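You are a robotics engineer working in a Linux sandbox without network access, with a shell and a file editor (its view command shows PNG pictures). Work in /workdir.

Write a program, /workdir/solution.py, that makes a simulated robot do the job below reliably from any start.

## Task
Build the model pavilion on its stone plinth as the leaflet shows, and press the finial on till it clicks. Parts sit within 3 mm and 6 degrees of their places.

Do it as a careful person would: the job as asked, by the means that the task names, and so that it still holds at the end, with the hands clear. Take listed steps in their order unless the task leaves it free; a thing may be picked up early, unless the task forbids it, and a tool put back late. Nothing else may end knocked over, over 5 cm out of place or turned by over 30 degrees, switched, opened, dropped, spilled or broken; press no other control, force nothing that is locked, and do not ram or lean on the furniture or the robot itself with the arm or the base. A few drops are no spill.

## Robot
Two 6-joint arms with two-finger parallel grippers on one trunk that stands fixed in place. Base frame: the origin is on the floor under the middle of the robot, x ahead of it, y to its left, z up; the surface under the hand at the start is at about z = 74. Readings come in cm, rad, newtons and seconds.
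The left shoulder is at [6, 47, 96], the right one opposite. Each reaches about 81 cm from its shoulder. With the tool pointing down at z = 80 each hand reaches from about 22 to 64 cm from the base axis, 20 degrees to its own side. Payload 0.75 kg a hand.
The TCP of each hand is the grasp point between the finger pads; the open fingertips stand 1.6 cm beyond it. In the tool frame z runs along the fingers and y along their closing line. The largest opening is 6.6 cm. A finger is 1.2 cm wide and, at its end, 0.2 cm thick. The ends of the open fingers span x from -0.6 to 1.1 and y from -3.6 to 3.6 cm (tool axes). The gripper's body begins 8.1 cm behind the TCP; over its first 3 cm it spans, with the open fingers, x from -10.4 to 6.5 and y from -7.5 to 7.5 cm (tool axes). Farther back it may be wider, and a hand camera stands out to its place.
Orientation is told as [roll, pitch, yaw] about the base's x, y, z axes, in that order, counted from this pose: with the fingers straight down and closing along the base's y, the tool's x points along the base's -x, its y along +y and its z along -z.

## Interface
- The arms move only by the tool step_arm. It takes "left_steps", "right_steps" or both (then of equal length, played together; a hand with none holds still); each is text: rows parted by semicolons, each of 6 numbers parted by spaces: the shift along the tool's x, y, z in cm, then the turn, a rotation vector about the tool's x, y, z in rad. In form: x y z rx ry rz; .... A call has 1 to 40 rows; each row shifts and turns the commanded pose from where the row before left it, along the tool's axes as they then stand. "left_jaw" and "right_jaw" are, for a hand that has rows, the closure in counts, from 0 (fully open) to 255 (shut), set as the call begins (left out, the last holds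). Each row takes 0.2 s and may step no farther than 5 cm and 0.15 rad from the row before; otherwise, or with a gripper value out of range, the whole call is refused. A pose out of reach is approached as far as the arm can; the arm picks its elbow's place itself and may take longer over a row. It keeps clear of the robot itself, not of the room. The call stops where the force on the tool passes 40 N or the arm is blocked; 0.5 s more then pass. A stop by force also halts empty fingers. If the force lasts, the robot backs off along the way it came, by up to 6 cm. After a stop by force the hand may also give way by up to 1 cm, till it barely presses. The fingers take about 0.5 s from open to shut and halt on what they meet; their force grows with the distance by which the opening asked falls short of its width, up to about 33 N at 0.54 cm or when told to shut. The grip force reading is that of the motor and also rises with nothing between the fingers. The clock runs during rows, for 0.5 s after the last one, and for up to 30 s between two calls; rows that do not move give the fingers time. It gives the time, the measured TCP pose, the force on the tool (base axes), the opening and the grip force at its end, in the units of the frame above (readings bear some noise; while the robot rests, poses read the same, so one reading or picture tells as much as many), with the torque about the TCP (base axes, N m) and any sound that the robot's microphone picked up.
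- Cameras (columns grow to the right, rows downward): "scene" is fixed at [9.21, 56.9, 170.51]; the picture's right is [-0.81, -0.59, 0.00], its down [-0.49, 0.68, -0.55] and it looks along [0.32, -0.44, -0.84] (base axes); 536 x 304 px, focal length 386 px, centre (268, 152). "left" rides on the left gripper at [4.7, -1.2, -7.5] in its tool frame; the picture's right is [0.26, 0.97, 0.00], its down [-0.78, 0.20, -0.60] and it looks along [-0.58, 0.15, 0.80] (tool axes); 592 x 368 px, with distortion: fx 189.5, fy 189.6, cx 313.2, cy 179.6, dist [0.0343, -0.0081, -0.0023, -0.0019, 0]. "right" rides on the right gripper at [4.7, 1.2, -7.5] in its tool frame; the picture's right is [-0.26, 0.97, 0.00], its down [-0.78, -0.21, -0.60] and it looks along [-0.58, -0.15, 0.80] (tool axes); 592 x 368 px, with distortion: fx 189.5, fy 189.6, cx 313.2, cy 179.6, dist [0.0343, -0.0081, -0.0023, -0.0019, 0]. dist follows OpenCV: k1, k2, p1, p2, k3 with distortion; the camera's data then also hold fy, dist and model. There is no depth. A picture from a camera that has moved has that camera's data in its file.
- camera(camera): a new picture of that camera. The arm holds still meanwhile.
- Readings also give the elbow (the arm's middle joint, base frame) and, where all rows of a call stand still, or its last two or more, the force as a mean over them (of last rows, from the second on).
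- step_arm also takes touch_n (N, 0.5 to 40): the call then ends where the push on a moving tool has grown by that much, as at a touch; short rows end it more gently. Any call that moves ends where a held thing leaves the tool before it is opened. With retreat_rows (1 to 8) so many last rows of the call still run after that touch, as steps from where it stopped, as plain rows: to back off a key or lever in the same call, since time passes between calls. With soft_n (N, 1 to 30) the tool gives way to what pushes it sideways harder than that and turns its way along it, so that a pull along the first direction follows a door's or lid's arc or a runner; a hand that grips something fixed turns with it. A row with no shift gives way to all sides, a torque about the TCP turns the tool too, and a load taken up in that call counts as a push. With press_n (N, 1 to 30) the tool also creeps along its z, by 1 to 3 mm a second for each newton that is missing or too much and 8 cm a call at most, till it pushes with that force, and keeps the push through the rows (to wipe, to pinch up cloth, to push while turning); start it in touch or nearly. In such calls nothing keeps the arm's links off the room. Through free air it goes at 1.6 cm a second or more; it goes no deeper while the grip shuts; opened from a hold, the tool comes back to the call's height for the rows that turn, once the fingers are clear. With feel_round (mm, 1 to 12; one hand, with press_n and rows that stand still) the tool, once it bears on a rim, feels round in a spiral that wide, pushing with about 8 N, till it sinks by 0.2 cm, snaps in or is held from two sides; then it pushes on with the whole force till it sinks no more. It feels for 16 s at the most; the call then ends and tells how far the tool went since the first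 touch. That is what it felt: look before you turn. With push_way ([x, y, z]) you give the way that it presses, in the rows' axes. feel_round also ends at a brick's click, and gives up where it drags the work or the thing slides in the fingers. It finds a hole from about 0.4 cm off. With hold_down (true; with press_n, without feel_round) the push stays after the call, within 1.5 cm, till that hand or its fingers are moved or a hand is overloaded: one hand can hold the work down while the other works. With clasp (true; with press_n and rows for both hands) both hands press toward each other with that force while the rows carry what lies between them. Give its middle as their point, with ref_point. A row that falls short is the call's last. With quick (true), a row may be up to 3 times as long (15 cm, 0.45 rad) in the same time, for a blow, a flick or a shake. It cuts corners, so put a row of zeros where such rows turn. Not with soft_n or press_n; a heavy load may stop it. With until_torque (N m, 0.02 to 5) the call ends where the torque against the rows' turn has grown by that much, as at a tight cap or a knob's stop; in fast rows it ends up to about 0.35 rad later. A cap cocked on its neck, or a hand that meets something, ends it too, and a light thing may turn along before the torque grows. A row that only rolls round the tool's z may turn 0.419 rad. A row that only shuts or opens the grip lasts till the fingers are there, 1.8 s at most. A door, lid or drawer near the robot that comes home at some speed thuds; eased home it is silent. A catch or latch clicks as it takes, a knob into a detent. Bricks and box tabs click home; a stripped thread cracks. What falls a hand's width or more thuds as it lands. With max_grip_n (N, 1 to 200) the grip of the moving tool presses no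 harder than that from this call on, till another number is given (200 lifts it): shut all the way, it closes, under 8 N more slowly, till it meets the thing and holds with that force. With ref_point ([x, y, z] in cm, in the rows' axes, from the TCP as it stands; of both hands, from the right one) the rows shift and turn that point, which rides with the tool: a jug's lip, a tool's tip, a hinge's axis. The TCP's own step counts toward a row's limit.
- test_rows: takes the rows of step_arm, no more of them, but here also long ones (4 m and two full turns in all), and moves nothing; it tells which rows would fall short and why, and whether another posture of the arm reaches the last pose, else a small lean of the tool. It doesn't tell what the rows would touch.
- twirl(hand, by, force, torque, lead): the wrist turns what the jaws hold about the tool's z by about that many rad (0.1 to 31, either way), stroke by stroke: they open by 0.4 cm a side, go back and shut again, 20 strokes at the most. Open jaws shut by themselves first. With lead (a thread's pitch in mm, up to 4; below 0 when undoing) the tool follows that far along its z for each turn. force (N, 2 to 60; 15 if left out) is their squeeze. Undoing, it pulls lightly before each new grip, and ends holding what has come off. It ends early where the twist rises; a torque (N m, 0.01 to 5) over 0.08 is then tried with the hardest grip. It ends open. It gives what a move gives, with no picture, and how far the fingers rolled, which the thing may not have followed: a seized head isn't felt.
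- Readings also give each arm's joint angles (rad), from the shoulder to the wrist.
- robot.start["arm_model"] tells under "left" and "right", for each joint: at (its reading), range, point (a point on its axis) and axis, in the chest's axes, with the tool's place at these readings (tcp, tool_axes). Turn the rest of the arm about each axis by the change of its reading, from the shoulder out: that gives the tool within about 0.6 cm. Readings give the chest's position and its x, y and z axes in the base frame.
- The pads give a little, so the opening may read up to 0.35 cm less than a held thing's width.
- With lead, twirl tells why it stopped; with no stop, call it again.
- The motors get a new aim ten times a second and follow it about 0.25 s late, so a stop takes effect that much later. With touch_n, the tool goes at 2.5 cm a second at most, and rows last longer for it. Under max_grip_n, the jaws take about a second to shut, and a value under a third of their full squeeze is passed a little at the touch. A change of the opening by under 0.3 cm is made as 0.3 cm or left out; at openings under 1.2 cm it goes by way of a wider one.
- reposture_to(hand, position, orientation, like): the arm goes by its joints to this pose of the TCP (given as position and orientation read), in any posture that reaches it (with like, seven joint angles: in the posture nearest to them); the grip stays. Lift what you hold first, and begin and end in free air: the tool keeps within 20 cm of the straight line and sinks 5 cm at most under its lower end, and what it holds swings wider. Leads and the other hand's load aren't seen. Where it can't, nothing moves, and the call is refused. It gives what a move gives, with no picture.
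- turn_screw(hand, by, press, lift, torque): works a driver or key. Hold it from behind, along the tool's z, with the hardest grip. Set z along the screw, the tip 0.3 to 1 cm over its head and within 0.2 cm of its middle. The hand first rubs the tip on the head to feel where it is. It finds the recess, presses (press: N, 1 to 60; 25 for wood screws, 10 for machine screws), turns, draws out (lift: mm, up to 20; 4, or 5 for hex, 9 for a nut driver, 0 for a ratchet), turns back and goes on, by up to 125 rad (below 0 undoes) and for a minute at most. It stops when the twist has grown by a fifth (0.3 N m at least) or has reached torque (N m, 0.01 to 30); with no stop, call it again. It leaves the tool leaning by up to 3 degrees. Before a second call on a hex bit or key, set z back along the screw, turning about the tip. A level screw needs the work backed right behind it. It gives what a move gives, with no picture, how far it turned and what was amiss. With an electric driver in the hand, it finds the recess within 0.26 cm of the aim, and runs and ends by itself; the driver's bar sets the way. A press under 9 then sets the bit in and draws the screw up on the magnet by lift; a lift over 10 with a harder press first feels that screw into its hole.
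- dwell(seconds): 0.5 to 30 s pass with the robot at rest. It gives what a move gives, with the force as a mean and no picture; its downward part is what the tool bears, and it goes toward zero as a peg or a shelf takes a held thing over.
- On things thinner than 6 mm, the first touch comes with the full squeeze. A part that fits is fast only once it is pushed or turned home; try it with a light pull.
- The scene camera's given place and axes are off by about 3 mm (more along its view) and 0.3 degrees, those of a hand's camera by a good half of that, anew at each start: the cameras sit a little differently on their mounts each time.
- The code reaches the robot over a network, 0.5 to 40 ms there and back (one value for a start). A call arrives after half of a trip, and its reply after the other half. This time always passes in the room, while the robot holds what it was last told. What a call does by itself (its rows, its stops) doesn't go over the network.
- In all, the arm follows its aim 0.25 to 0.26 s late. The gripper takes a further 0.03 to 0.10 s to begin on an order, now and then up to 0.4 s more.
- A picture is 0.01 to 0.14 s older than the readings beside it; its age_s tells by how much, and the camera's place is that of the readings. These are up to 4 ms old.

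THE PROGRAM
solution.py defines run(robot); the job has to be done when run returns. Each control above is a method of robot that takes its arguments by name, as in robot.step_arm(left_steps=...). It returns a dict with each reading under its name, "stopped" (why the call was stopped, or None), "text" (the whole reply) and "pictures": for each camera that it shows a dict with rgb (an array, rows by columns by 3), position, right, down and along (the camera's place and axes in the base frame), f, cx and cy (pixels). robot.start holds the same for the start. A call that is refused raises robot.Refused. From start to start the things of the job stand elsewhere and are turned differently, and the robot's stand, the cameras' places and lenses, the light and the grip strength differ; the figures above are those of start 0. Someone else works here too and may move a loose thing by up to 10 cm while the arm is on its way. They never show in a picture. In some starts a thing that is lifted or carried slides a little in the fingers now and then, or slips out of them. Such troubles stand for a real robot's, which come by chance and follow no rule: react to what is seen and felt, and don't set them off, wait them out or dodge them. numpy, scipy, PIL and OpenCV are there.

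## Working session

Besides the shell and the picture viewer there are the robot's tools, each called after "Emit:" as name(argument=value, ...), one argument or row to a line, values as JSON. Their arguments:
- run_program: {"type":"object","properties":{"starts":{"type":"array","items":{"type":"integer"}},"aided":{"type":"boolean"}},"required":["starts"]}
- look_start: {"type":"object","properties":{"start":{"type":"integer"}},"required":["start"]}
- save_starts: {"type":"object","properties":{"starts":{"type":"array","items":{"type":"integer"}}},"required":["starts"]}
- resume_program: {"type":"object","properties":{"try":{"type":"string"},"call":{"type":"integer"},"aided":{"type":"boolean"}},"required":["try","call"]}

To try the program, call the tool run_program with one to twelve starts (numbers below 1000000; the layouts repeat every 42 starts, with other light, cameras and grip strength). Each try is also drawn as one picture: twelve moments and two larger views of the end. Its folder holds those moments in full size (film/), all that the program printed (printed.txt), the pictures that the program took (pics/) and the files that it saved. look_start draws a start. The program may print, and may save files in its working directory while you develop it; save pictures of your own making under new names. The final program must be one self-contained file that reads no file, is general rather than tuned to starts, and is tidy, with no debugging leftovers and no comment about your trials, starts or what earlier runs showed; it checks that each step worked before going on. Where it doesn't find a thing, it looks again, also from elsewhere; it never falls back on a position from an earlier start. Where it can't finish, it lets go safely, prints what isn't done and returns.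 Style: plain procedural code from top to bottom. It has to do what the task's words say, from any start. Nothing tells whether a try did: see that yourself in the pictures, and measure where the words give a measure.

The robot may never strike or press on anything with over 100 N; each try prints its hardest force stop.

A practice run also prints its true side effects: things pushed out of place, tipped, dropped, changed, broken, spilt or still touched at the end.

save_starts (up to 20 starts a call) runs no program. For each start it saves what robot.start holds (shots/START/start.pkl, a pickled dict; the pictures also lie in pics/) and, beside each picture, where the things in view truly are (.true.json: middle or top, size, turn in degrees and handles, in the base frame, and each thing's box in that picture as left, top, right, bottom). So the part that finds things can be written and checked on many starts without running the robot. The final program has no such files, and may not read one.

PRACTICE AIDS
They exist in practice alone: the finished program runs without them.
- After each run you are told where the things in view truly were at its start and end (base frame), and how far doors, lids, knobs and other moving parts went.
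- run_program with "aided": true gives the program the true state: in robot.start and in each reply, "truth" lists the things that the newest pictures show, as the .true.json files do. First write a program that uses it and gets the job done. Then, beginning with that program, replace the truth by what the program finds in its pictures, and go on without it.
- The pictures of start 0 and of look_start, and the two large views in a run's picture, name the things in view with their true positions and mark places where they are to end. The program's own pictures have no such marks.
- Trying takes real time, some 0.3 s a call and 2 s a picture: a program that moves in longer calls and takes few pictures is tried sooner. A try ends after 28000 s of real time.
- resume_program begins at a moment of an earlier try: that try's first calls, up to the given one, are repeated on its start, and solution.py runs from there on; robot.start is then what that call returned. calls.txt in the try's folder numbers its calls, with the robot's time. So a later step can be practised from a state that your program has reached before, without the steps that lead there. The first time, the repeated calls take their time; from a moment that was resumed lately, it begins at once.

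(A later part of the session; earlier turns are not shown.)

```bash
cd /workdir; wc -l src/*; cat src/10_head.py src/20_solids.py src/30_parts.py
```

```text
  148 src/10_head.py
   96 src/20_solids.py
  153 src/30_parts.py
  238 src/40_vision.py
  264 src/50_motion.py
  337 src/60_search.py
  159 src/70_grasps.py
  172 src/75_handling.py
  308 src/80_steps.py
   47 src/90_run.py
 1922 total
"""Builds the model pavilion on its plinth with two arms and their hand cameras.

Each arm is first calibrated against the plinth. Every part is then found by its colour and shape,
measured by fitting its edges in the pictures, gripped so that its place can be reached (by way of
the other hand if need be), measured again over its place, lowered in and checked.
Lengths are in cm, angles in rad, and poses are 4 x 4 matrices in the base frame.
"""
import contextlib
import functools
import itertools
import re

import cv2
import numpy as np
from scipy.ndimage import uniform_filter
from scipy.optimize import least_squares
from scipy.spatial import ConvexHull
from scipy.spatial.distance import cdist
from scipy.spatial.transform import Rotation

HANDS = ('left', 'right')
OTHER = {'left': 'right', 'right': 'left'}
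SIDE = {'left': 1, 'right': -1}
TABLE_Z = 74.0
WIDE_OPEN = 6.6
X, Y, Z = np.eye(3)
QUARTER = np.pi / 2


# ---------------------------------------------------------------- poses

def shift(position):
    """The pose, or stack of poses, that shifts by position."""
    position = np.asarray(position, float)
    pose = np.tile(np.eye(4), position.shape[:-1] + (1, 1))
    pose[..., :3, 3] = position
    return pose


def spin(axis, angle):
    """The pose, or stack of poses, that turns about axis by angle."""
    cross = np.zeros((4, 4))
    cross[[2, 0, 1], [1, 2, 0]] = axis
    cross = cross - cross.T
    angle = np.asarray(angle, float)[..., None, None]
    return np.eye(4) + np.sin(angle) * cross + (1 - np.cos(angle)) * (cross @ cross)


def inverse(pose):
    return np.linalg.inv(pose)


def carry(pose, points):
    """Points given in the frame of pose, told in the outer frame."""
    return points @ np.swapaxes(pose[..., :3, :3], -1, -2) + pose[..., None, :3, 3]


def nudged(pose, step):
    """The pose shifted by step[:3] and turned about its own origin by step[3:]."""
    moved = pose.copy()
    moved[:3, :3] = Rotation.from_rotvec(step[3:]).as_matrix() @ pose[:3, :3]
    moved[:3, 3] += step[:3]
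    return moved


def difference(goal, pose):
    """The step that nudges pose into goal."""
    turn = Rotation.from_matrix(goal[:3, :3] @ pose[:3, :3].T).as_rotvec()
    return np.r_[goal[:3, 3] - pose[:3, 3], turn]


def yaw_of(pose):
    return np.arctan2(pose[1, 0], pose[0, 0])


def length(vectors):
    return np.linalg.norm(vectors, axis=-1)


def dot(first, second):
    return (first * second).sum(-1)


def unit(vectors):
    return vectors / np.maximum(length(vectors), 1e-9)[..., None]


def ramp(values, low, high):
    return np.clip((values - low) / (high - low), 0, 1)


# ---------------------------------------------------------------- arm kinematics

SHOULDER = {'left': np.array([6.0, 47.0, 96.0]), 'right': np.array([6.0, -47.0, 96.0])}
UPPER_ARM, FOREARM, HAND_LENGTH, ELBOW_OFFSET = 30.585, 30.0, 19.975, 0.19595
JOINT_SIGN = {'left': np.array([-1, 1, 1, -1, 1, -1]), 'right': np.ones(6)}
CAMERA_MOUNT = {'left': nudged(np.eye(4), [4.68, -1.26, -7.6, -0.5451, -0.4180, 1.2624]),
                'right': nudged(np.eye(4), [4.71, 1.26, -7.5, -0.4475, -0.5824, 1.7567])}


def forward(joints):
    """The tool's pose relative to the shoulder."""
    waist, shoulder, elbow, roll, pitch, twist = np.moveaxis(joints, -1, 0)
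    return (spin(Z, waist) @ spin(Y, shoulder + ELBOW_OFFSET) @ shift(UPPER_ARM * Z)
            @ spin(Y, elbow - ELBOW_OFFSET) @ shift(FOREARM * Z)
            @ spin(Z, roll) @ spin(Y, pitch) @ spin(Z, twist) @ shift(HAND_LENGTH * Z))


def backward(tool):
    """Joint angles for a tool pose relative to the shoulder; the arm is straight where it is too short."""
    wrist = tool[..., :3, 3] - HAND_LENGTH * tool[..., :3, 2]
    cosine = (length(wrist) ** 2 - UPPER_ARM ** 2 - FOREARM ** 2) / (2 * UPPER_ARM * FOREARM)
    bend = np.arccos(np.clip(cosine, -1, 1))
    waist = np.arctan2(wrist[..., 1], wrist[..., 0])
    lean = (np.arctan2(length(wrist[..., :2]), wrist[..., 2])
            - np.arctan2(FOREARM * np.sin(bend), UPPER_ARM + FOREARM * np.cos(bend)))
    rest = spin(Y, -lean - bend) @ spin(Z, -waist) @ tool
    return np.stack([waist, lean - ELBOW_OFFSET, bend + ELBOW_OFFSET,
                     np.arctan2(rest[..., 1, 2], rest[..., 0, 2]), np.arccos(np.clip(rest[..., 2, 2], -1, 1)),
                     np.arctan2(rest[..., 2, 1], -rest[..., 2, 0])], -1)


def shoulder_pose(hand, errors):
    return nudged(shift(SHOULDER[hand]), errors[12:])


def true_tool(hand, errors, joints):
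    """The tool's true pose at these joint readings; errors holds those of joints, camera mount and base."""
    return shoulder_pose(hand, errors) @ forward(joints + errors[:6])


def camera_mount(hand, errors):
    return nudged(CAMERA_MOUNT[hand], errors[6:12])


def camera_pose(hand, errors, joints):
    return true_tool(hand, errors, joints) @ camera_mount(hand, errors)


def tool_pose(arm, joints=None):
    return arm['drift'] @ true_tool(arm['hand'], arm['errors'], arm['joints'] if joints is None else joints)


def joints_for(arm, tool):
    """The joint readings at which the tool truly has this pose."""
    return backward(inverse(arm['drift'] @ shoulder_pose(arm['hand'], arm['errors'])) @ tool) - arm['errors'][:6]


# ---------------------------------------------------------------- shapes

COLOURS = ('red', 'green', 'yellow', 'stone', 'tan', 'gold', 'black')
CREASE, ROUND, RIM = range(3)


def square(half_x, half_y=None):
    return np.array([[1, 1], [-1, 1], [-1, -1], [1, -1]]) * [half_x, half_y or half_x]


def circle(radius, corners=24):
    angles = np.arange(corners) * 2 * np.pi / corners
    return radius * np.c_[np.cos(angles), np.sin(angles)]


def at_height(polygon, z):
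    return np.c_[polygon, np.full(len(polygon), z)]


def edge_samples(start, end, face_a, face_b, sort, colour, rough):
    """Rows of: point, direction, the normals of both faces, sort, colour, and the model's roughness."""
    count = max(1, round(length(end - start) / max(0.3, length(end - start) / 24)))
    return [np.r_[start + (end - start) * (k + 0.5) / count, unit(end - start), face_a, face_b,
                  sort, COLOURS.index(colour), rough] for k in range(count)]


def solid(colour, points, rough=0.0):
    """The convex body around these points, with its faces and samples of its edges."""
    hull = ConvexHull(points)
    edges = []
    for a, (corners, neighbours) in enumerate(zip(hull.simplices, hull.neighbors)):
        for k, b in enumerate(neighbours):
            face_a, face_b = hull.equations[a, :3], hull.equations[b, :3]
            if a < b and face_a @ face_b < 0.9999:
                start, end = points[np.delete(corners, k)]
                edges += edge_samples(start, end, face_a, face_b, ROUND if face_a @ face_b > 0.6 else CREASE,
                                      colour, rough)
    return {'colour': colour, 'points': points[hull.vertices], 'edges': np.array(edges),
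            'faces': np.unique(hull.equations.round(6), axis=0)}


def prism(colour, polygon, bottom, top, rough=0.0):
    return solid(colour, np.r_[at_height(polygon, bottom), at_height(polygon, top)], rough)


def turned(colour, profile, rough=0.0):
    """A convex body of revolution from (height, radius) pairs."""
    return solid(colour, np.vstack([at_height(circle(radius), z) for z, radius in profile]), rough)


def rim(colour, polygon, z, facing=1, sort=RIM):
    """Samples of the edge of an opening in a level face; one that is not dark inside counts as a crease."""
    corners = at_height(polygon, z)
    return [row for start, end in zip(corners, np.roll(corners, -1, 0))
            for row in edge_samples(start, end, facing * Z, unit(np.cross(Z, end - start)), sort, colour, 0.0)]


def body_gaps(body, points):
    """How far points lie outside a convex body, at least."""
    box = length(np.maximum(np.maximum(body['points'].min(0) - points, points - body['points'].max(0)), 0))
    planes = (points @ body['faces'][:, :3].T + body['faces'][:, 3]).max(-1)
    return np.where(planes > 0, np.maximum(planes, box), planes)


def thinned(points, spacing):
    return points[np.unique((points / spacing).round(), axis=0, return_index=True)[1]]


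def shape(solids, rims=(), edges=None):
    """A thing made of convex bodies, with the edges that show on its outside."""
    if edges is None:
        edges = np.vstack([body['edges'] for body in solids])
    for face, next_face in ((6, 9), (9, 6)):
        beside = edges[:, :3] + 0.02 * edges[:, face:face + 3] - 0.01 * edges[:, next_face:next_face + 3]
        edges = edges[np.min([body_gaps(body, beside) for body in solids], 0) >= 0]
    points = np.vstack([body['points'] for body in solids])
    middle = (points.min(0) + points.max(0)) / 2
    return {'solids': solids, 'edges': np.vstack([edges, *rims]), 'points': points, 'middle': middle,
            'radius': length(points - middle).max(),
            'probes': thinned(np.vstack([points] + [body['edges'][:, :3] for body in solids]), 1.2)}


def gaps(points, things, far=6.0):
    """How far points lie outside these things, up to far."""
    flat = points.reshape(-1, 3)
    gap = (np.zeros(points.shape[:-1]) + far).ravel()
    squares = (flat ** 2).sum(1)
    for thing in things:
        middle = middle_of(thing)
        near = np.flatnonzero(squares - 2 * flat @ middle + middle @ middle < (gap + thing['shape']['radius']) ** 2)
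        local = (flat[near] - thing['pose'][:3, 3]) @ thing['pose'][:3, :3]
        for body in thing['shape']['solids'] if len(near) else ():
            gap[near] = np.minimum(gap[near], body_gaps(body, local))
    return gap.reshape(points.shape[:-1])


# ---------------------------------------------------------------- the kit

BAY = 5.5
CORNERS = square(BAY)


def eaves(half, z, lift):
    """Samples of a roof's four eaves, which curve up toward the corners."""
    along = np.linspace(-0.9, 0.9, 25)
    line = np.c_[np.full(25, half), half * along, z + lift * np.abs(along) ** 3]
    return [edge_samples(start, end, 0.05 * turn[:3, 0] + Z, 0.05 * turn[:3, 0] - Z, ROUND, 'yellow', 0.04)[0]
            for turn in spin(Z, QUARTER * np.arange(4))
            for start, end in zip(carry(turn, line), carry(turn, line[1:]))]


def roof(lug, board, sections, lift, crown, rims=()):
    """A roof from the half widths of its lug and board, (height, half width) pairs of its slopes, and its crown."""
    (eave, half), (ridge, _) = sections[0], sections[-1]
    bodies = [prism('green', square(lug), 0, 0.7, 0.1), prism('red', square(board), 0.7, eave), *crown]
    slopes = [solid('yellow', np.r_[at_height(square(wide), low), at_height(square(narrow), high)])
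              for (low, wide), (high, narrow) in zip(sections, sections[1:])]
    edges = np.vstack([body['edges'] for body in bodies])
    return shape(bodies + slopes, [*rims, eaves(half, eave, lift)], edges[(edges[:, 2] < eave - 0.1) | (edges[:, 2] > ridge + 0.3)])


SHAPES = {
    'plinth': shape([prism('stone', square(8.2), 0, 2.4), prism('stone', square(2.8, 0.55) - [0, 8.75], 0, 1.6, 0.1),
                     prism('stone', square(2.8, 1.1) - [0, 9.3], 0, 0.8, 0.1)],
                    [rim('stone', opening, 2.4) for opening in
                     [circle(1.045), square(4.25, 0.35) + [0, BAY], square(0.35, 4.25) + [BAY, 0],
                      square(0.35, 4.25) - [BAY, 0], *(circle(0.845, 16) + corner for corner in CORNERS)]]),
    'leaflet': shape([solid('stone', np.r_[at_height(square(21.2, 0.4), 0),
                                           at_height(square(21.2, 0.4) + [0, 14.7], 25.7)], 0.5)]),
    'rack': shape([prism('tan', square(5.4, 12), 0, 1.8, 0.05)]),
    'table': shape([turned('stone', [(0, 0.92), (0.1, 1.0), (1.35, 1.0), (2.25, 0.7)]),
                    turned('stone', [(2.25, 0.7), (3.05, 1.25)], 0.1), prism('stone', circle(1.88), 3.05, 3.85)]),
    'railing': shape([prism('red', square(4.18, 0.3), 0, 1.5), prism('red', square(4.15, 0.24), 1.5, 3.5),
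                      prism('red', square(4.18, 0.3), 3.5, 4.2)]),
    'column': shape([prism('red', circle(0.8), 0, 10.2), turned('tan', [(10.2, 0.345), (11.34, 0.345), (11.5, 0.21)])]),
    'beam': shape([*(prism('gold', square(0.01, 0.62) + [x, 0], 0.17, 1.23, 0.1) for x in (-7.595, 7.595)),
                   prism('green', square(7.585, 0.8), 0, 0.68), prism('green', square(4.635, 0.8), 0, 1.39),
                   *(prism('green', square(0.61, 0.8) + [x, 0], 0, 1.39) for x in (-6.975, 6.975))],
                  [rim('green', circle(0.433, 16) + [x, 0], z, facing)
                   for x in (-BAY, BAY) for z, facing in ((0.68, 1), (0, -1))]),
    'large roof': roof(4.6, 8.74, [(1.19, 8.75), (2.2, 5.5), (3.9, 2.55)], 0.84, [prism('green', square(2.57), 3.6, 5.2)],
                       [rim('green', square(2.15), 5.2, sort=CREASE)]),
    'lantern': shape([prism('red', square(2.02), 0, 0.75), prism('red', square(2.09), 0.75, 3.8)],
                     [rim('red', square(1.77), 3.8, sort=CREASE)]),
    'small roof': roof(1.7, 5.17, [(1.1, 5.18), (1.9, 3.0), (3.2, 1.0)], 0.56,
                       [prism('green', circle(1.16), 3.0, 4.5), turned('tan', [(4.5, 0.34), (5.22, 0.34), (5.4, 0.21)])]),
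    'finial': shape([turned('gold', [(0, 0.88), (0.39, 1.145), (1.26, 1.145), (1.93, 0.47)]),
                     turned('gold', [(1.93, 0.47), (2.27, 0.665), (2.57, 0.665), (3.49, 0.05)])],
                    [rim('gold', circle(0.38, 12), 0, -1)]),
}
IN_RACK = ([('column', shift([x, y, 0.5])) for x in (-2.8, 2.8) for y in (4.0, 9.6)]
           + [('railing', shift([0, y, 1.0])) for y in (-1.15, -5.65, -10.15)])
SHAPES['rackful'] = shape(SHAPES['rack']['solids'] + [solid('red', carry(place, SHAPES[kind]['solids'][0]['points']))
                                                      for kind, place in IN_RACK])


def make_thing(kind, pose):
    return {'kind': kind, 'shape': SHAPES[kind], 'pose': pose}


def middle_of(thing):
    return thing['pose'][:3, :3] @ thing['shape']['middle'] + thing['pose'][:3, 3]


def among(thing, things):
    return any(thing is other for other in things)


def without(things, *left_out):
    return [thing for thing in things if not among(thing, left_out)]


def rests(kind, turns):
    """The poses in which a thing, turned in each of these ways, lies with its middle over the table's origin."""
    poses = np.array([turn @ shift(-SHAPES[kind]['middle']) for turn in turns])
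    poses[:, 2, 3] += TABLE_Z - carry(poses, SHAPES[kind]['points'])[..., 2].min(1)
    return poses


UPRIGHT, ON_SIDE, OVERTURNED = spin(X, QUARTER * np.arange(3))
RESTING = {kind: spin(X, np.radians(tilts)) for kind, tilts in {
    'table': (0, 70, 180), 'railing': (0, 90), 'column': (0, 90), 'beam': (0,), 'large roof': (0,),
    'lantern': (0, 90), 'small roof': (0,), 'finial': (0, 90), 'plinth': (0,), 'rackful': (0,), 'leaflet': (0,)}.items()}
LOOK_ALIKES = {kind: shift(height * Z) @ turns @ shift(-height * Z) for kind, height, turns in (
    ('plinth', 0, spin(Z, QUARTER * np.arange(4))),
    ('table', 2.3, [UPRIGHT, OVERTURNED]),
    ('railing', 2.1, [UPRIGHT, OVERTURNED]),
    ('column', 5.1, [UPRIGHT, OVERTURNED]),
    ('beam', 0.7, spin(X, QUARTER * np.arange(4))),
    ('lantern', 1.9, np.r_[spin(X, QUARTER * np.arange(4)), spin(Y, [-QUARTER, QUARTER])]),
    ('finial', 1.1, spin(Y, np.arange(6) * np.pi / 3)))}
SEE_THROUGH = {
    'railing': np.array([[x, 0, z] for x in np.linspace(-3.5, 3.5, 29) for z in (2.8, 3.05)]),
    'beam': np.array([[end + x, y, 1.3] for end in (-BAY, BAY) for x in (-0.4, 0, 0.4) for y in (-0.7, 0.7)])}


# ---------------------------------------------------------------- the hands

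FINGER_SECTIONS = np.array([  # z, x from, x to, y from and y to, counted from the fingertip's inner edge
    [1.6, -0.15, 0.87, 0.0, 0.2], [-4.2, -2.2, 2.2, 0.45, 2.2], [-5.0, -2.5, 3.0, 0.5, 2.4],
    [-6.2, -2.5, 3.0, 0.6, 2.5], [-8.0, -2.0, 2.0, 0.6, 2.5]])
FINGER = [np.array([[x, y, z] for z, *spans in pair for x in spans[:2] for y in spans[2:]])
          for pair in zip(FINGER_SECTIONS, FINGER_SECTIONS[1:])]
SHAPES['finger'] = shape([solid('black', corners) for corners in FINGER])
SHAPES['far finger'] = shape([solid('black', corners * [1, -1, 1]) for corners in FINGER])
SHAPES['palm'] = shape([prism('black', square(2.6, 7.5), -10.2, -7), prism('black', square(3.4), -23, -10),
                        prism('black', square(4, 2.3) - [7, 0], -13.6, -8.4),
                        prism('black', square(2, 2.5) + [4.5, 0], -11, -8)])
SHAPES['forearm'] = shape([prism('black', square(3.2), 0, FOREARM)])
SHAPES['room'] = shape([prism('black', square(120), 0, TABLE_Z), prism('black', square(20, 64) - [2.7, 0], 0, 84.5),
                        prism('black', square(20, 80) + [99, 0], 0, 90),
                        *(prism('black', circle(radius, 8) + place[:2], 84, top)
                          for place in SHOULDER.values() for radius, top in ((10.5, 88.5), (7, 100)))])
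SHAPES['unseen'] = shape([prism('black', square(120), 0, TABLE_Z + 12)])
ROOM = make_thing('room', np.eye(4))
PALM_BALLS = np.array([[x, y, -8.9, 2.6] for x in (-1, 1) for y in (-5.8, -2.9, 0, 2.9, 5.8)]
                      + [[x, y, z, radius] for x, z, radius in ((-8.4, -11, 3.3), (4.9, -8.8, 2.1)) for y in (-1, 1)]
                      + [[0, 0, z, 4.6] for z in (-13, -16.5, -20)] + [[-5, 0, -12, 2.2]])


def hand_balls(opening):
    """Centres, in the tool frame, and radii of balls that cover a hand, more amply toward the wrist."""
    balls = []
    for z in (1.48, 1.0, 0.3, -0.6, -1.6, -2.8, -4.2, -5.6):
        back, front, inner, outer = (np.interp(-z, -FINGER_SECTIONS[:, 0], span) for span in FINGER_SECTIONS.T[1:])
        radius = (outer - inner) / 2
        balls += [[x, side * (inner + outer) / 2, z, radius + inner, side / 2]
                  for x in np.linspace(back + radius, front - radius, 3) for side in (1, -1)]
    balls = np.r_[balls, np.pad(PALM_BALLS, ((0, 0), (0, 1)))]
    return balls[:, :3] + np.multiply.outer(opening, np.outer(balls[:, 4], Y)), balls[:, 3]


def hand_things(tool, opening):
    return [make_thing('finger', tool @ shift(Y * opening / 2)), make_thing('far finger', tool @ shift(-Y * opening / 2)),
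            make_thing('palm', tool)]


def elbow_pose(arm, joints):
    waist, shoulder, elbow = np.moveaxis(joints + arm['errors'][:6], -1, 0)[:3]
    return (shift(SHOULDER[arm['hand']]) @ spin(Z, waist) @ spin(Y, shoulder + ELBOW_OFFSET) @ shift(UPPER_ARM * Z)
            @ spin(Y, elbow - ELBOW_OFFSET))


def arm_things(arm, joints=None):
    """An arm's hand and forearm, as things that are in the way."""
    joints = arm['joints'] if joints is None else joints
    return hand_things(tool_pose(arm, joints), arm['width']) + [make_thing('forearm', elbow_pose(arm, joints))]
```

```bash
cd /workdir; cat src/40_vision.py
```

```text
# ---------------------------------------------------------------- pictures

def project(view, points):
    """Pixel places of points, and whether they lie in the picture."""
    local = (points - view['pose'][:3, 3]) @ view['pose'][:3, :3]
    depth = np.maximum(local[..., 2], 0.2)
    x, y = local[..., 0] / depth, local[..., 1] / depth
    k1, k2, p1, p2 = view['distortion'][:4]
    spread = np.minimum(x * x + y * y, 4.0)
    gain = 1 + k1 * spread + k2 * spread ** 2
    near_x, near_y = np.clip(x, -2, 2), np.clip(y, -2, 2)
    bent = np.stack([x * gain + 2 * p1 * near_x * near_y + p2 * (spread + 2 * near_x ** 2),
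                     y * gain + 2 * p2 * near_x * near_y + p1 * (spread + 2 * near_y ** 2)], -1)
    pixels = bent * view['focal'] + view['centre']
    return pixels, (local[..., 2] > 1) & ((pixels > 2) & (pixels < view['size'] - 3)).all(-1)


def sample(image, pixels):
    """The image, from 0 to 1, at a two-dimensional array of pixel places."""
    values = cv2.remap(image, pixels.astype(np.float32), None, cv2.INTER_LINEAR, borderMode=cv2.BORDER_REPLICATE)
    return values / np.float32(np.iinfo(image.dtype).max)


def lens(picture):
    return {'focal': np.array([picture['f'], picture.get('fy', picture['f'])]),
            'centre': np.array([picture['cx'], picture['cy']]) - 0.5,
            'distortion': np.array(picture.get('dist', np.zeros(5))),
            'size': np.array(picture['rgb'].shape[1::-1])}


def silhouette(view, things):
    """The pixels that these things cover, and a little more."""
    mask = np.zeros(view['size'][::-1], np.uint8)
    for thing in things:
        for body in thing['shape']['solids']:
            points = carry(thing['pose'], body['points'])
            if ((points - view['pose'][:3, 3]) @ view['pose'][:3, 2]).max() > 1:
                cv2.fillConvexPoly(mask, cv2.convexHull(project(view, points)[0].round().astype(np.int32)), 255)
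    return cv2.dilate(mask, np.ones((7, 7), np.uint8))


def colours_in(picture):
    """A picture in linear light, with a map for each colour of how much each pixel has it."""
    light = (picture['rgb'].astype(np.float32) / 255) ** 2.2
    red, green, blue = np.moveaxis(np.log(cv2.GaussianBlur(light, (0, 0), 0.6) + 0.002), -1, 0)
    warm, golden = red - green, green - blue
    wood = (warm > 0.45) & (warm < 1.1) & (np.abs(golden - warm) < 0.3)
    level, cast = np.median([green[wood], (golden - warm)[wood]], 1) if wood.sum() > 2000 else (np.log(0.1), 0)
    bright = green - level
    maps = [ramp(warm - 0.5 * golden, 0.65, 1.15),
            ramp(-warm, 0.1, 0.6) * ramp(golden, -0.15, 0.1),
            ramp(golden - 0.5 * warm, 0.7, 1.15) * ramp(warm, -0.15, 0.05),
            ramp(-warm, -0.5, -0.3) * ramp(warm, -0.45, -0.25) * ramp(-golden, -1.0, -0.75) * ramp(bright, -0.3, 0.5),
            ramp(warm, 0.2, 0.35) * ramp(-warm, -1.2, -0.9) * ramp(warm - golden, -0.8, -0.5) * ramp(bright, 0.1, 0.7),
            ramp(golden - warm - cast, 0.15, 0.85) * ramp(warm, -0.15, 0.0)]
    return {'light': np.uint16(light * 65535), 'maps': np.uint8(np.array(maps) * 255)}


def in_sight(view, points):
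    """Pixel places of points, and whether they lie in the picture and clear of the hand's own fingers."""
    pixels, shown = project(view, points)
    column, row = np.moveaxis(np.clip(pixels, 0, view['size'] - 1).astype(int), -1, 0)
    return pixels, shown & (view['blind'][row, column] == 0)


def first_hits(eye, points, things):
    """For rays from eye to points: how far along they first meet a thing (1 at the point), and its colour."""
    reach, colour = np.full(len(points), np.inf), np.full(len(points), -1)
    ways = unit(points - eye)
    for thing in things:
        middle = middle_of(thing) - eye
        near = np.flatnonzero(middle @ middle - np.maximum(ways @ middle, 0) ** 2 < thing['shape']['radius'] ** 2)
        if len(near) == 0:
            continue
        start = (eye - thing['pose'][:3, 3]) @ thing['pose'][:3, :3]
        rays = (points[near] - eye) @ thing['pose'][:3, :3]
        for body in thing['shape']['solids']:
            slope = rays @ body['faces'][:, :3].T + 1e-12
            crossing = -(body['faces'][:, :3] @ start + body['faces'][:, 3]) / slope
            enter = np.where(slope < 0, crossing, 0).max(1)
            hit = (enter < np.where(slope > 0, crossing, np.inf).min(1)) & (enter < reach[near])
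            reach[near[hit]] = enter[hit]
            colour[near[hit]] = COLOURS.index(body['colour'])
    return reach, colour


def outline(view, thing, scene):
    """The samples of a thing's edges that this view should show, with their outward normals in the picture."""
    edges, pose, eye = thing['shape']['edges'], thing['pose'], view['pose'][:3, 3]
    points = carry(pose, edges[:, :3])
    along, face_a, face_b = (edges[:, k:k + 3] @ pose[:3, :3].T for k in (3, 6, 9))
    sort, colour = edges[:, 12].astype(int), edges[:, 13].astype(int)
    toward, distance = unit(eye - points), length(eye - points)
    front_a, front_b = dot(toward, face_a), dot(toward, face_b)
    border = (sort != RIM) & (front_a * front_b < 0)
    glossy = (sort == CREASE) & (np.maximum(front_a, front_b) < 0.3)
    pixels, shown = in_sight(view, points)
    shown &= border | ((sort == RIM) & (front_a > 0.25)) | ((sort == CREASE) & (np.minimum(front_a, front_b) > 0.2))
    keep = np.flatnonzero(shown)
    zoom = np.maximum(7 / distance[keep], 1)
    scale = zoom * distance[keep] / view['focal'][0]
    outward = np.where((sort == RIM)[:, None], face_b, face_a + face_b)[keep]
    across = unit(np.cross(along[keep], toward[keep]))
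    step = across * np.where(dot(across, outward) < 0, -scale, scale)[:, None]
    reach, met = first_hits(eye, np.vstack([points[keep] + k * step for k in (-1, 0.3, 2.5)]), scene + view['blockers'])
    gap = (reach - 1).reshape(3, -1) * distance[keep]
    own, _, beyond = met.reshape(3, -1)
    free = (gap.min(0) > -0.5 - 8 * scale) & (gap[1] > -0.05 - 1.5 * scale) & (own == colour[keep])
    run = unit(project(view, points[keep] + 0.01 * along[keep])[0] - pixels[keep])
    normals = np.c_[run[:, 1], -run[:, 0]]
    normals *= np.sign(dot(project(view, points[keep] + step)[0] - pixels[keep], normals))[:, None]
    found = {'points': points[keep], 'pixels': pixels[keep], 'normals': normals, 'zoom': zoom, 'colour': colour[keep],
             'rim': sort[keep] == RIM, 'border': border[keep] & (beyond != colour[keep]),
             'faint': border[keep] & (beyond == colour[keep]) & (gap[2] > 0.3),
             'rough': (edges[keep, 14] + 0.1 * glossy[keep]) / scale, 'index': keep}
    return {name: values[free] for name, values in found.items()}


def match_edges(view, edges, span):
    """Looks up to span pixels to both sides of each edge sample; gives the offsets and which are sound."""
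    count = len(edges['pixels'])
    if count == 0 or span == 0:
        return np.zeros(count), edges['border'] | edges['rim'] | edges['faint']
    steps = np.arange(-span - 4, span + 4.01, 0.5)
    places = edges['pixels'][:, None] + edges['normals'][:, None] * np.outer(edges['zoom'], steps)[..., None]
    sideways = (edges['normals'][:, ::-1] * [0.8, -0.8])[:, None]
    light = sum(sample(view['light'], places + k * sideways) for k in (-1, 0, 1)) / 3
    member = np.stack([sample(colour_map, places) for colour_map in view['maps']])[edges['colour'], np.arange(count)]
    shade = np.log(light.sum(2) + 0.01)
    member, shade = cv2.blur(member, (3, 1)), cv2.blur(shade, (3, 1))
    inner, outer = np.roll(member, 3, 1), np.roll(member, -3, 1)
    darker = np.roll(shade, 3, 1) - np.roll(shade, -3, 1)
    crease = 2 * np.minimum(np.abs(darker), 0.45) * np.minimum(inner, outer) * (edges['faint'][:, None] | (span <= 3))
    score = np.where(edges['border'][:, None], inner - outer,
                     np.where(edges['rim'][:, None], np.tanh(1.5 * darker) * (0.5 + inner / 2), crease))
    score = score * (np.abs(steps) <= span + 0.5) * (sample(view['blind'], places) < 0.5)
    best = (score - 0.2 * np.abs(steps) / span).argmax(1)
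    rows = np.arange(count)
    contrast = light[rows, np.maximum(best - 4, 0)] - light[rows, np.minimum(best + 4, len(steps) - 1)]
    slope = ((np.roll(light, 1, 1) - np.roll(light, -1, 1)) * contrast[:, None]).sum(2)
    shiny = edges['border'] & (edges['colour'] == COLOURS.index('gold'))
    slope[shiny] = -np.gradient(member, axis=1)[shiny]
    slope = cv2.GaussianBlur(slope, (5, 1), 1.0)
    peak = np.where(np.abs(np.arange(len(steps)) - best[:, None]) <= 3, slope, -np.inf).argmax(1)
    peak = np.clip(peak, 1, len(steps) - 2)
    before, top, after = slope[rows, peak - 1], slope[rows, peak], slope[rows, peak + 1]
    offsets = steps[peak] + 0.25 * np.clip((before - after) / np.minimum(before - 2 * top + after, -1e-12), -2, 2)
    return offsets, (score[rows, best] > 0.3) & (top >= np.maximum(before, after))


def leverage(view, edges, origin):
    """By how many pixels each edge sample moves outward with a step of its thing about origin, and of the view."""
    points = edges['points']
    moved = project(view, points + 0.001 * np.eye(3)[:, None])[0] - edges['pixels']
    pull = (dot(moved, edges['normals']) / edges['zoom']).T / 0.001
    return np.c_[pull, np.cross(points - origin, pull), -pull, np.cross(view['pose'][:3, 3] - points, pull)]


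def evidence(edges, rows, weight):
    """The normal matrix of these rows, less what a common shift or swelling of the edges would explain."""
    common = np.c_[0.1 * edges['normals'], 0.3 * edges['border'], 0.3 * edges['rim']]
    shared = (common.T * weight) @ rows
    return (rows.T * weight) @ rows - shared.T @ np.linalg.solve((common.T * weight) @ common + np.eye(4), shared)


def slack_at(slack, offset):
    """The same slack, told for a point that lies at offset."""
    return np.r_[slack[:3] + np.cross(slack[3:].T, offset).T, slack[3:]]


def freedom(thing, groups, point):
    """How the step of a thing about point follows from the steps of all groups, in units of their slack."""
    return np.hstack([slack_at(slack, point - members[0]['pose'][:3, 3]) if among(thing, members) else 0 * slack
                      for members, slack in groups])


def members_of(groups):
    return list({id(thing): thing for members, _ in groups for thing in members}.values())


def fit(views, groups, scene, spans, view_slack, start=0.0):
    """Moves rigid groups of things, and the views, till the things' edges lie on those in the pictures.

    A group is (things, slack): slack is a 6 x 6 matrix whose columns are the steps by which the group
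    may be off, about the origin of its first thing. view_slack tells the same of each camera as six figures.
    The search begins at the steps in start. Gives the steps taken, in units of their slack, and their
    information matrix; a span of 0 only foretells it.
    """
    things = members_of(groups)
    groups = groups + [([view], np.diag(row)) for view, row in zip(views, np.broadcast_to(view_slack, (len(views), 6)))]
    first = [mover['pose'] for mover in things + views]
    freedoms = [freedom(mover, groups, pose[:3, 3]) for mover, pose in zip(things + views, first)]

    def move(steps):
        for mover, pose, free in zip(things + views, first, freedoms):
            mover['pose'] = nudged(pose, free @ steps)
        return steps

    total = move(np.zeros(6 * len(groups)) + start)
    for span in spans:
        blocks = []
        for (v, view), (t, thing) in itertools.product(enumerate(views, len(things)), enumerate(things)):
            edges = outline(view, thing, scene)
            offsets, sound = match_edges(view, edges, span)
            if sound.any():
                free = np.r_[freedoms[t], freedoms[v]]
                index = np.flatnonzero(free.any(0))
                blocks.append((edges, np.c_[leverage(view, edges, thing['pose'][:3, 3]) @ free[:, index], offsets],
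                               sound / ((0.15 + 0.15 * (span or 2)) ** 2 + edges['rough'] ** 2), np.r_[index, -1]))
        step = np.zeros(len(total))
        for softness in (6, 3, 2, 1.5, 1.5) if span else (1,):
            normal = np.zeros((len(total) + 1,) * 2)
            for edges, rows, weight, index in blocks:
                miss = rows @ np.r_[step, -1][index]
                normal[np.ix_(index, index)] += evidence(edges, rows, weight / (1 + weight * (miss / softness) ** 2) ** 2)
            step = np.linalg.solve(normal[:-1, :-1] + np.eye(len(total)), normal[:-1, -1] - total)
        total = move(total + step)
    return total.reshape(-1, 6), normal[:-1, :-1]


def tally(views, things, scene):
    """How many samples of these things' borders and rims the views show where they should be, and of how many."""
    good = count = 0
    for view, thing in itertools.product(views, things):
        edges = outline(view, thing, scene)
        offsets, sound = match_edges(view, edges, 3)
        telling = (edges['border'] + edges['rim'] + 0.3 * edges['faint']) / (1 + 5 * (edges['colour'] == COLOURS.index('tan')))
        good += telling @ (sound & (np.abs(offsets) < 1 + edges['rough']))
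        count += telling.sum()
    return good, count


def agreement(views, thing, scene, least=12):
    """The share of a thing's outline, of least samples or more, that the views show where it should be."""
    good, count = tally(views, [thing], scene)
    return good / max(count, least)
```

```bash
cd /workdir; cat src/50_motion.py
```

```text
# ---------------------------------------------------------------- moving

LOWEST = np.array([-1.9, -1.5, 0.5, -2.85, 0.3, -2.9])
HIGHEST = np.array([1.9, 1.19, 2.9, 2.85, 2.1, 2.9])
EASY_MARGIN = np.array([0.3, 0.3, 0.7, 1.0, 0.4, 0.5])
DRAWN_IN = np.array([0.0, -0.35, 1.75, 0.0, 1.45, 0.0])
USUAL_LAG = np.array([0.005, 0.012, 0.009, 0.0025, 0.0025, 0.006])
STIFFNESS = np.array([43, 265, 227, 78, 37, 10.4]) * 100  # N cm / rad
SCATTER = np.array([0.001, 0.0017, 0.0025, 0.001, 0.0015, 0.001])


class Slipped(Exception):
    """A part has left the fingers."""


def strain(joints, grace=0.0):
    """How near postures are to the joints' limits; infinite where they are beyond them by more than grace."""
    margin = np.minimum(joints - LOWEST, HIGHEST - joints) / EASY_MARGIN
    return np.where(margin.min(-1) < -grace, np.inf, (np.maximum(1 - margin, 0) ** 2).sum(-1))


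def other_arm(world, arm):
    return world['arms'][OTHER[arm['hand']]]


def surroundings(world, arm):
    """All that an arm and what it holds may meet."""
    return [ROOM] + without(world['things'], arm['held']) + arm_things(other_arm(world, arm))


def hand_room(tools, opening, things, far=5.0):
    centres, radii = hand_balls(opening)
    return np.minimum((gaps(carry(tools, centres), things, far + radii) - radii).min(-1), far)


def arm_room(arm, joints, things, far=5.0):
    """The least gap between things and an arm with its load, for a stack of postures."""
    tools = tool_pose(arm, joints)
    forearm = carry(elbow_pose(arm, joints), np.outer([10, 18, 25], Z))
    room = np.minimum(hand_room(tools, arm['width'], things, far), gaps(forearm, things, far + 4).min(-1) - 4)
    if arm['held']:
        room = np.minimum(room, gaps(carry(tools @ arm['grip'], arm['held']['shape']['probes']), things, far).min(-1))
    return room


def take_readings(world, reply):
    """Notes where the arms and the parts in their hands are, and whether such a part is heard to click."""
    for hand, arm in world['arms'].items():
        pose = shift(reply[hand + '_position'] - SHOULDER[hand])
        pose[:3, :3] = Rotation.from_euler('xyz', reply[hand + '_orientation']).as_matrix() * [-1, 1, -1]
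        arm.update(joints=backward(pose), width=reply[hand + '_width'], angles=reply[hand + '_joint angles'])
        if arm['held']:
            arm['held']['pose'] = tool_pose(arm) @ arm['grip']
            if re.search('heard.*(click|snap)', reply['text']):
                arm['held']['clicked'] = True


def lose(world, part):
    """Notes that a part is not where it was thought to be."""
    world['things'] = without(world['things'], part)
    world['lost'] = without(world['lost'], part) + [part]
    if part.get('site') == 'rack':
        del part['site']
    for arm in world['arms'].values():
        if arm['held'] is part:
            arm['held'] = None
            raise Slipped


def play(world, arm, poses, still=0, opening=None):
    """Sends an arm's command through poses, told relative to its shoulder; tells whether all rows ran."""
    hand, poses = arm['hand'], list(poses) or [arm['command']]
    poses += poses[-1:] * still
    jaw = {} if opening is None else {hand + '_jaw': int(np.clip(255 * (1 - opening / WIDE_OPEN), 0, 255))}
    for first in range(0, len(poses), 40):
        rows, before = [], dict(arm)
        for pose in poses[first:first + 40]:
            step = difference(inverse(arm['command']) @ pose, np.eye(4))
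            step /= max(1, length(step[:3]) / 4.9, length(step[3:]) / 0.148)
            row = np.r_[step[:3].round(2), step[3:].round(3)]
            arm['command'] = arm['command'] @ nudged(np.eye(4), row)
            rows.append(' '.join(f'{value:.3f}' for value in row))
        reply = world['robot'].step_arm(**{hand + '_steps': '; '.join(rows)}, **jaw)
        take_readings(world, reply)
        halted = reply['stopped'] or 'approached as far as' in reply['text']
        if halted:
            arm['command'], arm['sag'] = forward(arm['joints']), usual_sag(arm['joints'])
        for holder in world['arms'].values():
            if holder['held'] and holder['width'] < 0.15:
                lose(world, holder['held'])
        if halted:
            return False
        learn_friction(arm, before)
    return True


def learn_friction(arm, before):
    """Learns from a move how far the command must lead each joint: by sag, and by lag either way to move it."""
    step = difference(arm['command'], before['command'])
    upset = 4 * (length(step[3:]) > 0.004) + 0.5 * length(step[:3]) + 10 * length(step[3:])
    doubt = arm['doubt'] + SCATTER[:, None, None] ** 2 * np.diag([upset, 0.02 * upset])
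    lead, moved = backward(arm['command']) - arm['joints'] - arm['sag'], arm['joints'] - before['joints']
    sure = np.delete(np.not_equal(arm['angles'], before['angles']), 2) & (np.abs(moved) > 0.7 * SCATTER)
    way = np.where(sure, np.sign(moved), np.sign(lead) * (np.abs(lead) > arm['lag']))
    rows = np.c_[np.abs(way), way]
    spread = np.einsum('jab,jb->ja', doubt, rows)
    gain = spread / ((spread * rows).sum(1) + SCATTER ** 2)[:, None]
    surprise = lead + way * (SCATTER * ~sure - arm['lag'])
    arm.update(sag=arm['sag'] + gain[:, 0] * surprise, doubt=doubt - gain[:, :, None] * spread[:, None],
               lag=np.clip(arm['lag'] + gain[:, 1] * surprise, 0.5 * USUAL_LAG, 1.8 * USUAL_LAG))


def usual_sag(joints):
    """How far the command has to lead the joints to bear the arm's weight."""
    return np.array([0, -0.009 * (np.sin(joints[1] + ELBOW_OFFSET) + np.sin(joints[1] + joints[2])), -0.005, 0, 0, 0])


def anchor(world, arm):
    """Tells the robot the commanded pose outright, since rows only add to it."""
    pose = shift(SHOULDER[arm['hand']]) @ arm['command']
    orientation = Rotation.from_matrix(pose[:3, :3] * [-1, 1, -1]).as_euler('xyz')
    try:
        take_readings(world, world['robot'].reposture_to(hand=arm['hand'], position=pose[:3, 3].tolist(),
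                                                         orientation=orientation.tolist(), like=arm['angles']))
    except world['robot'].Refused:
        pass


def path_through(postures, ease=True):
    """Postures along straight lines between these, spaced so that each makes one row."""
    fine = np.vstack([np.linspace(a, b, 30) for a, b in zip(postures, postures[1:])])
    tools = forward(fine)
    turns = Rotation.from_matrix(tools[:, :3, :3])
    effort = np.max([length(np.diff(tools[:, :3, 3], axis=0)) / 4, (turns[1:] * turns[:-1].inv()).magnitude() / 0.135,
                     np.abs(np.diff(fine, axis=0)).max(1) / 0.16], 0)
    done = np.r_[0, np.cumsum(effort + 1e-9)]
    count = int(done[-1]) + 1 + 3 * ease
    paces = np.minimum(np.minimum(np.arange(count), np.arange(count)[::-1]) + 1, 3 if ease else 1)
    marks = done[-1] * np.cumsum(paces) / paces.sum()
    return np.stack([np.interp(marks, done, joint) for joint in fine.T], 1)


def retreats(arm, joints):
    """Postures ever farther out of the way: first higher up, then drawn in."""
    raised = joints_for(arm, shift(np.outer([4, 9, 15], Z)) @ tool_pose(arm, joints))
    drawn = joints + np.outer([0.12, 0.25, 0.4, 0.65, 1], (DRAWN_IN - joints) * [0, 1, 1, 0, 0, 0])
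    easy = (strain(raised) < strain(joints) + 1) & (np.abs(raised - joints).max(1) < 1)
    return np.vstack([joints, np.where(easy[:, None], raised, drawn[:3]), drawn[3:]])


def route(arm, goal, things):
    """The best way to a posture, as far out of the way as needed, and by how much it lacks room."""
    ends = np.array([arm['joints'], goal])
    end_room, end_places = arm_room(arm, ends, things, 3), tool_pose(arm, ends)[:, :3, 3]
    leaving, arriving, best = retreats(arm, ends[0]), retreats(arm, goal), (None, np.inf)
    for first, last in sorted(itertools.product(range(len(leaving)), repeat=2), key=length):
        postures = [ends[0], leaving[first], arriving[last], goal]
        path = path_through(postures)
        away = length(tool_pose(arm, path)[:, None, :3, 3] - end_places)
        wanted = np.minimum(3, (end_room - 0.3 + 0.15 * away).min(1))
        lack = (wanted - arm_room(arm, path, things, 3)).max()
        if lack < best[1]:
            best = postures, lack
        if lack <= 0:
            break
    return best


def travel(world, arm, goal, opening=None):
    """Moves an arm by its joints to a posture; the other arm makes way if it has to."""
    other = other_arm(world, arm)
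    postures, lack = route(arm, goal, surroundings(world, arm))
    crowded = arm_room(arm, path_through(postures), arm_things(other)).min() < 2
    if (lack > 0 or crowded) and not other['held'] and not other['fixed']:
        arm['fixed'] = True
        park(world, other)
        arm['fixed'] = False
        postures, lack = route(arm, goal, surroundings(world, arm))
    if lack > 2:
        return False
    anchor(world, arm)
    arm['drift'] = np.eye(4)
    lag = np.clip((goal - path_through(postures)[-3]) / 0.01, -1, 1) * arm['lag']
    commands = [backward(arm['command'])] + [joints + usual_sag(joints) + lag for joints in postures[1:]]
    arm['sag'] = usual_sag(goal)
    return play(world, arm, forward(path_through(commands)), 2, opening)


def glide(world, arm, goal, tolerance=0.5, opening=None):
    """Moves a tool along a straight line to a pose, and corrects it; tells whether it got there."""
    for _ in range(6):
        here = tool_pose(arm)
        step = difference(goal, here)
        count = int(max(length(step[:3]) / 0.6, length(step[3:]) / 0.05)) + 1
        path = joints_for(arm, np.array([nudged(here, step * (k + 1) / count) for k in range(count)]))
        lead = arm['sag'] + np.clip((path[-1] - arm['joints']) / 0.002, -1, 1) * arm['lag']
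        if not play(world, arm, forward(path + lead), 1, opening):
            return False
        miss = length(difference(goal, tool_pose(arm)) * [1, 1, 1, 5, 5, 5])
        if miss < tolerance or length((forward(arm['joints'] + arm['sag']) - forward(arm['joints']))[:3, 3]) > 3.5:
            break
    return miss < tolerance + 0.2


def joint_effects(arm, point):
    """For each joint: the step that a point of the held part makes as it turns."""
    here, *moved = tool_pose(arm, arm['joints'] + 1e-4 * np.eye(7, 6, -1)) @ arm['grip'] @ shift(point)
    return np.array([difference(pose, here) for pose in moved]) / 1e-4


def poise(world, arm, point, step, weights):
    """Moves a held part by a small step with the wrist alone, and leaves the other joints slack, ready to go down."""
    effects = joint_effects(arm, point)[3:] @ weights
    turns = np.r_[0, 0, 0, np.linalg.solve(effects @ effects.T + 4 * np.eye(3), effects @ (step @ weights))]
    ways = np.clip(turns / 0.003, -1, 1) + [0, 0.6, 0.2, 0, 0, 0]
    return play(world, arm, [forward(arm['joints'] + turns + arm['sag'] + ways * arm['lag'])])


def creep(world, arm, point, step, weights):
    """Moves a held part by a small step, as nearly as a mere shift of the command can.

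    A turn of the command scatters far more than a shift. So the shift is chosen whose outcome,
    with each joint's friction and scatter, comes nearest to the step by these weights.
    """
    draws = world['random'].normal(size=(10, 1, 6)) * 1.3 * SCATTER
    best, effects = arm['command'], joint_effects(arm, point)
    for reach in 0.5, 0.2, 0.07:
        commands = shift(world['random'].uniform(-reach, reach, (600, 3))) @ best
        leads = backward(commands) - arm['joints'] - arm['sag'] + np.r_[draws, -draws]
        misses = ((leads - np.clip(leads, -arm['lag'], arm['lag'])) @ effects - step) @ weights
        best = commands[(length(misses.mean(0)) ** 2 + 0.2 * misses[..., :2].var(0).sum(1)).argmin()]
    return play(world, arm, [best])


def park(world, arm):
    if np.abs(arm['joints'] - DRAWN_IN).max() > 0.1:
        travel(world, arm, DRAWN_IN)


def view_from(world, arm, joints):
    """What is known of a hand camera's view before its picture is taken."""
    view = dict(arm['lens'], pose=tool_pose(arm, joints) @ camera_mount(arm['hand'], arm['errors']))
    return dict(view, hand=arm['hand'], joints=joints, blind=silhouette(view, arm_things(arm, joints)[:2]),
                blockers=arm_things(other_arm(world, arm)))


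def look(world, arm):
    picture = world['robot'].camera(camera=arm['hand'])['pictures'][arm['hand']]
    return view_from(world, arm, arm['joints']) | colours_in(picture)


def vantages(world, arm, target, near, far, things):
    """Postures, clear of things, from which a hand's camera sees target at a distance between near and far."""
    draw = world['random'].uniform([-2, 0, -2.2, -0.5, -0.6, near], [2, 1.6, 2.2, 0.5, -0.35, far], (1200, 6))
    heading, tilt, twist, across, down, distance = draw.T
    toward = target - SHOULDER[arm['hand']]
    tools = spin(Z, np.arctan2(toward[1], toward[0]) + heading) @ spin(Y, np.pi - tilt) @ spin(Z, twist)
    rays = unit(np.c_[across, down, np.ones(len(draw))]) * distance[:, None]
    tools[:, :3, 3] = target - carry(tools @ CAMERA_MOUNT[arm['hand']], rays[:, None])[:, 0]
    joints = joints_for(arm, tools[(tools @ CAMERA_MOUNT[arm['hand']])[:, 2, 3] - target[2] > 0.35 * distance])
    joints = joints[strain(joints) < 1.2]
    return joints[arm_room(arm, joints, things, 3) > 2.5]
```

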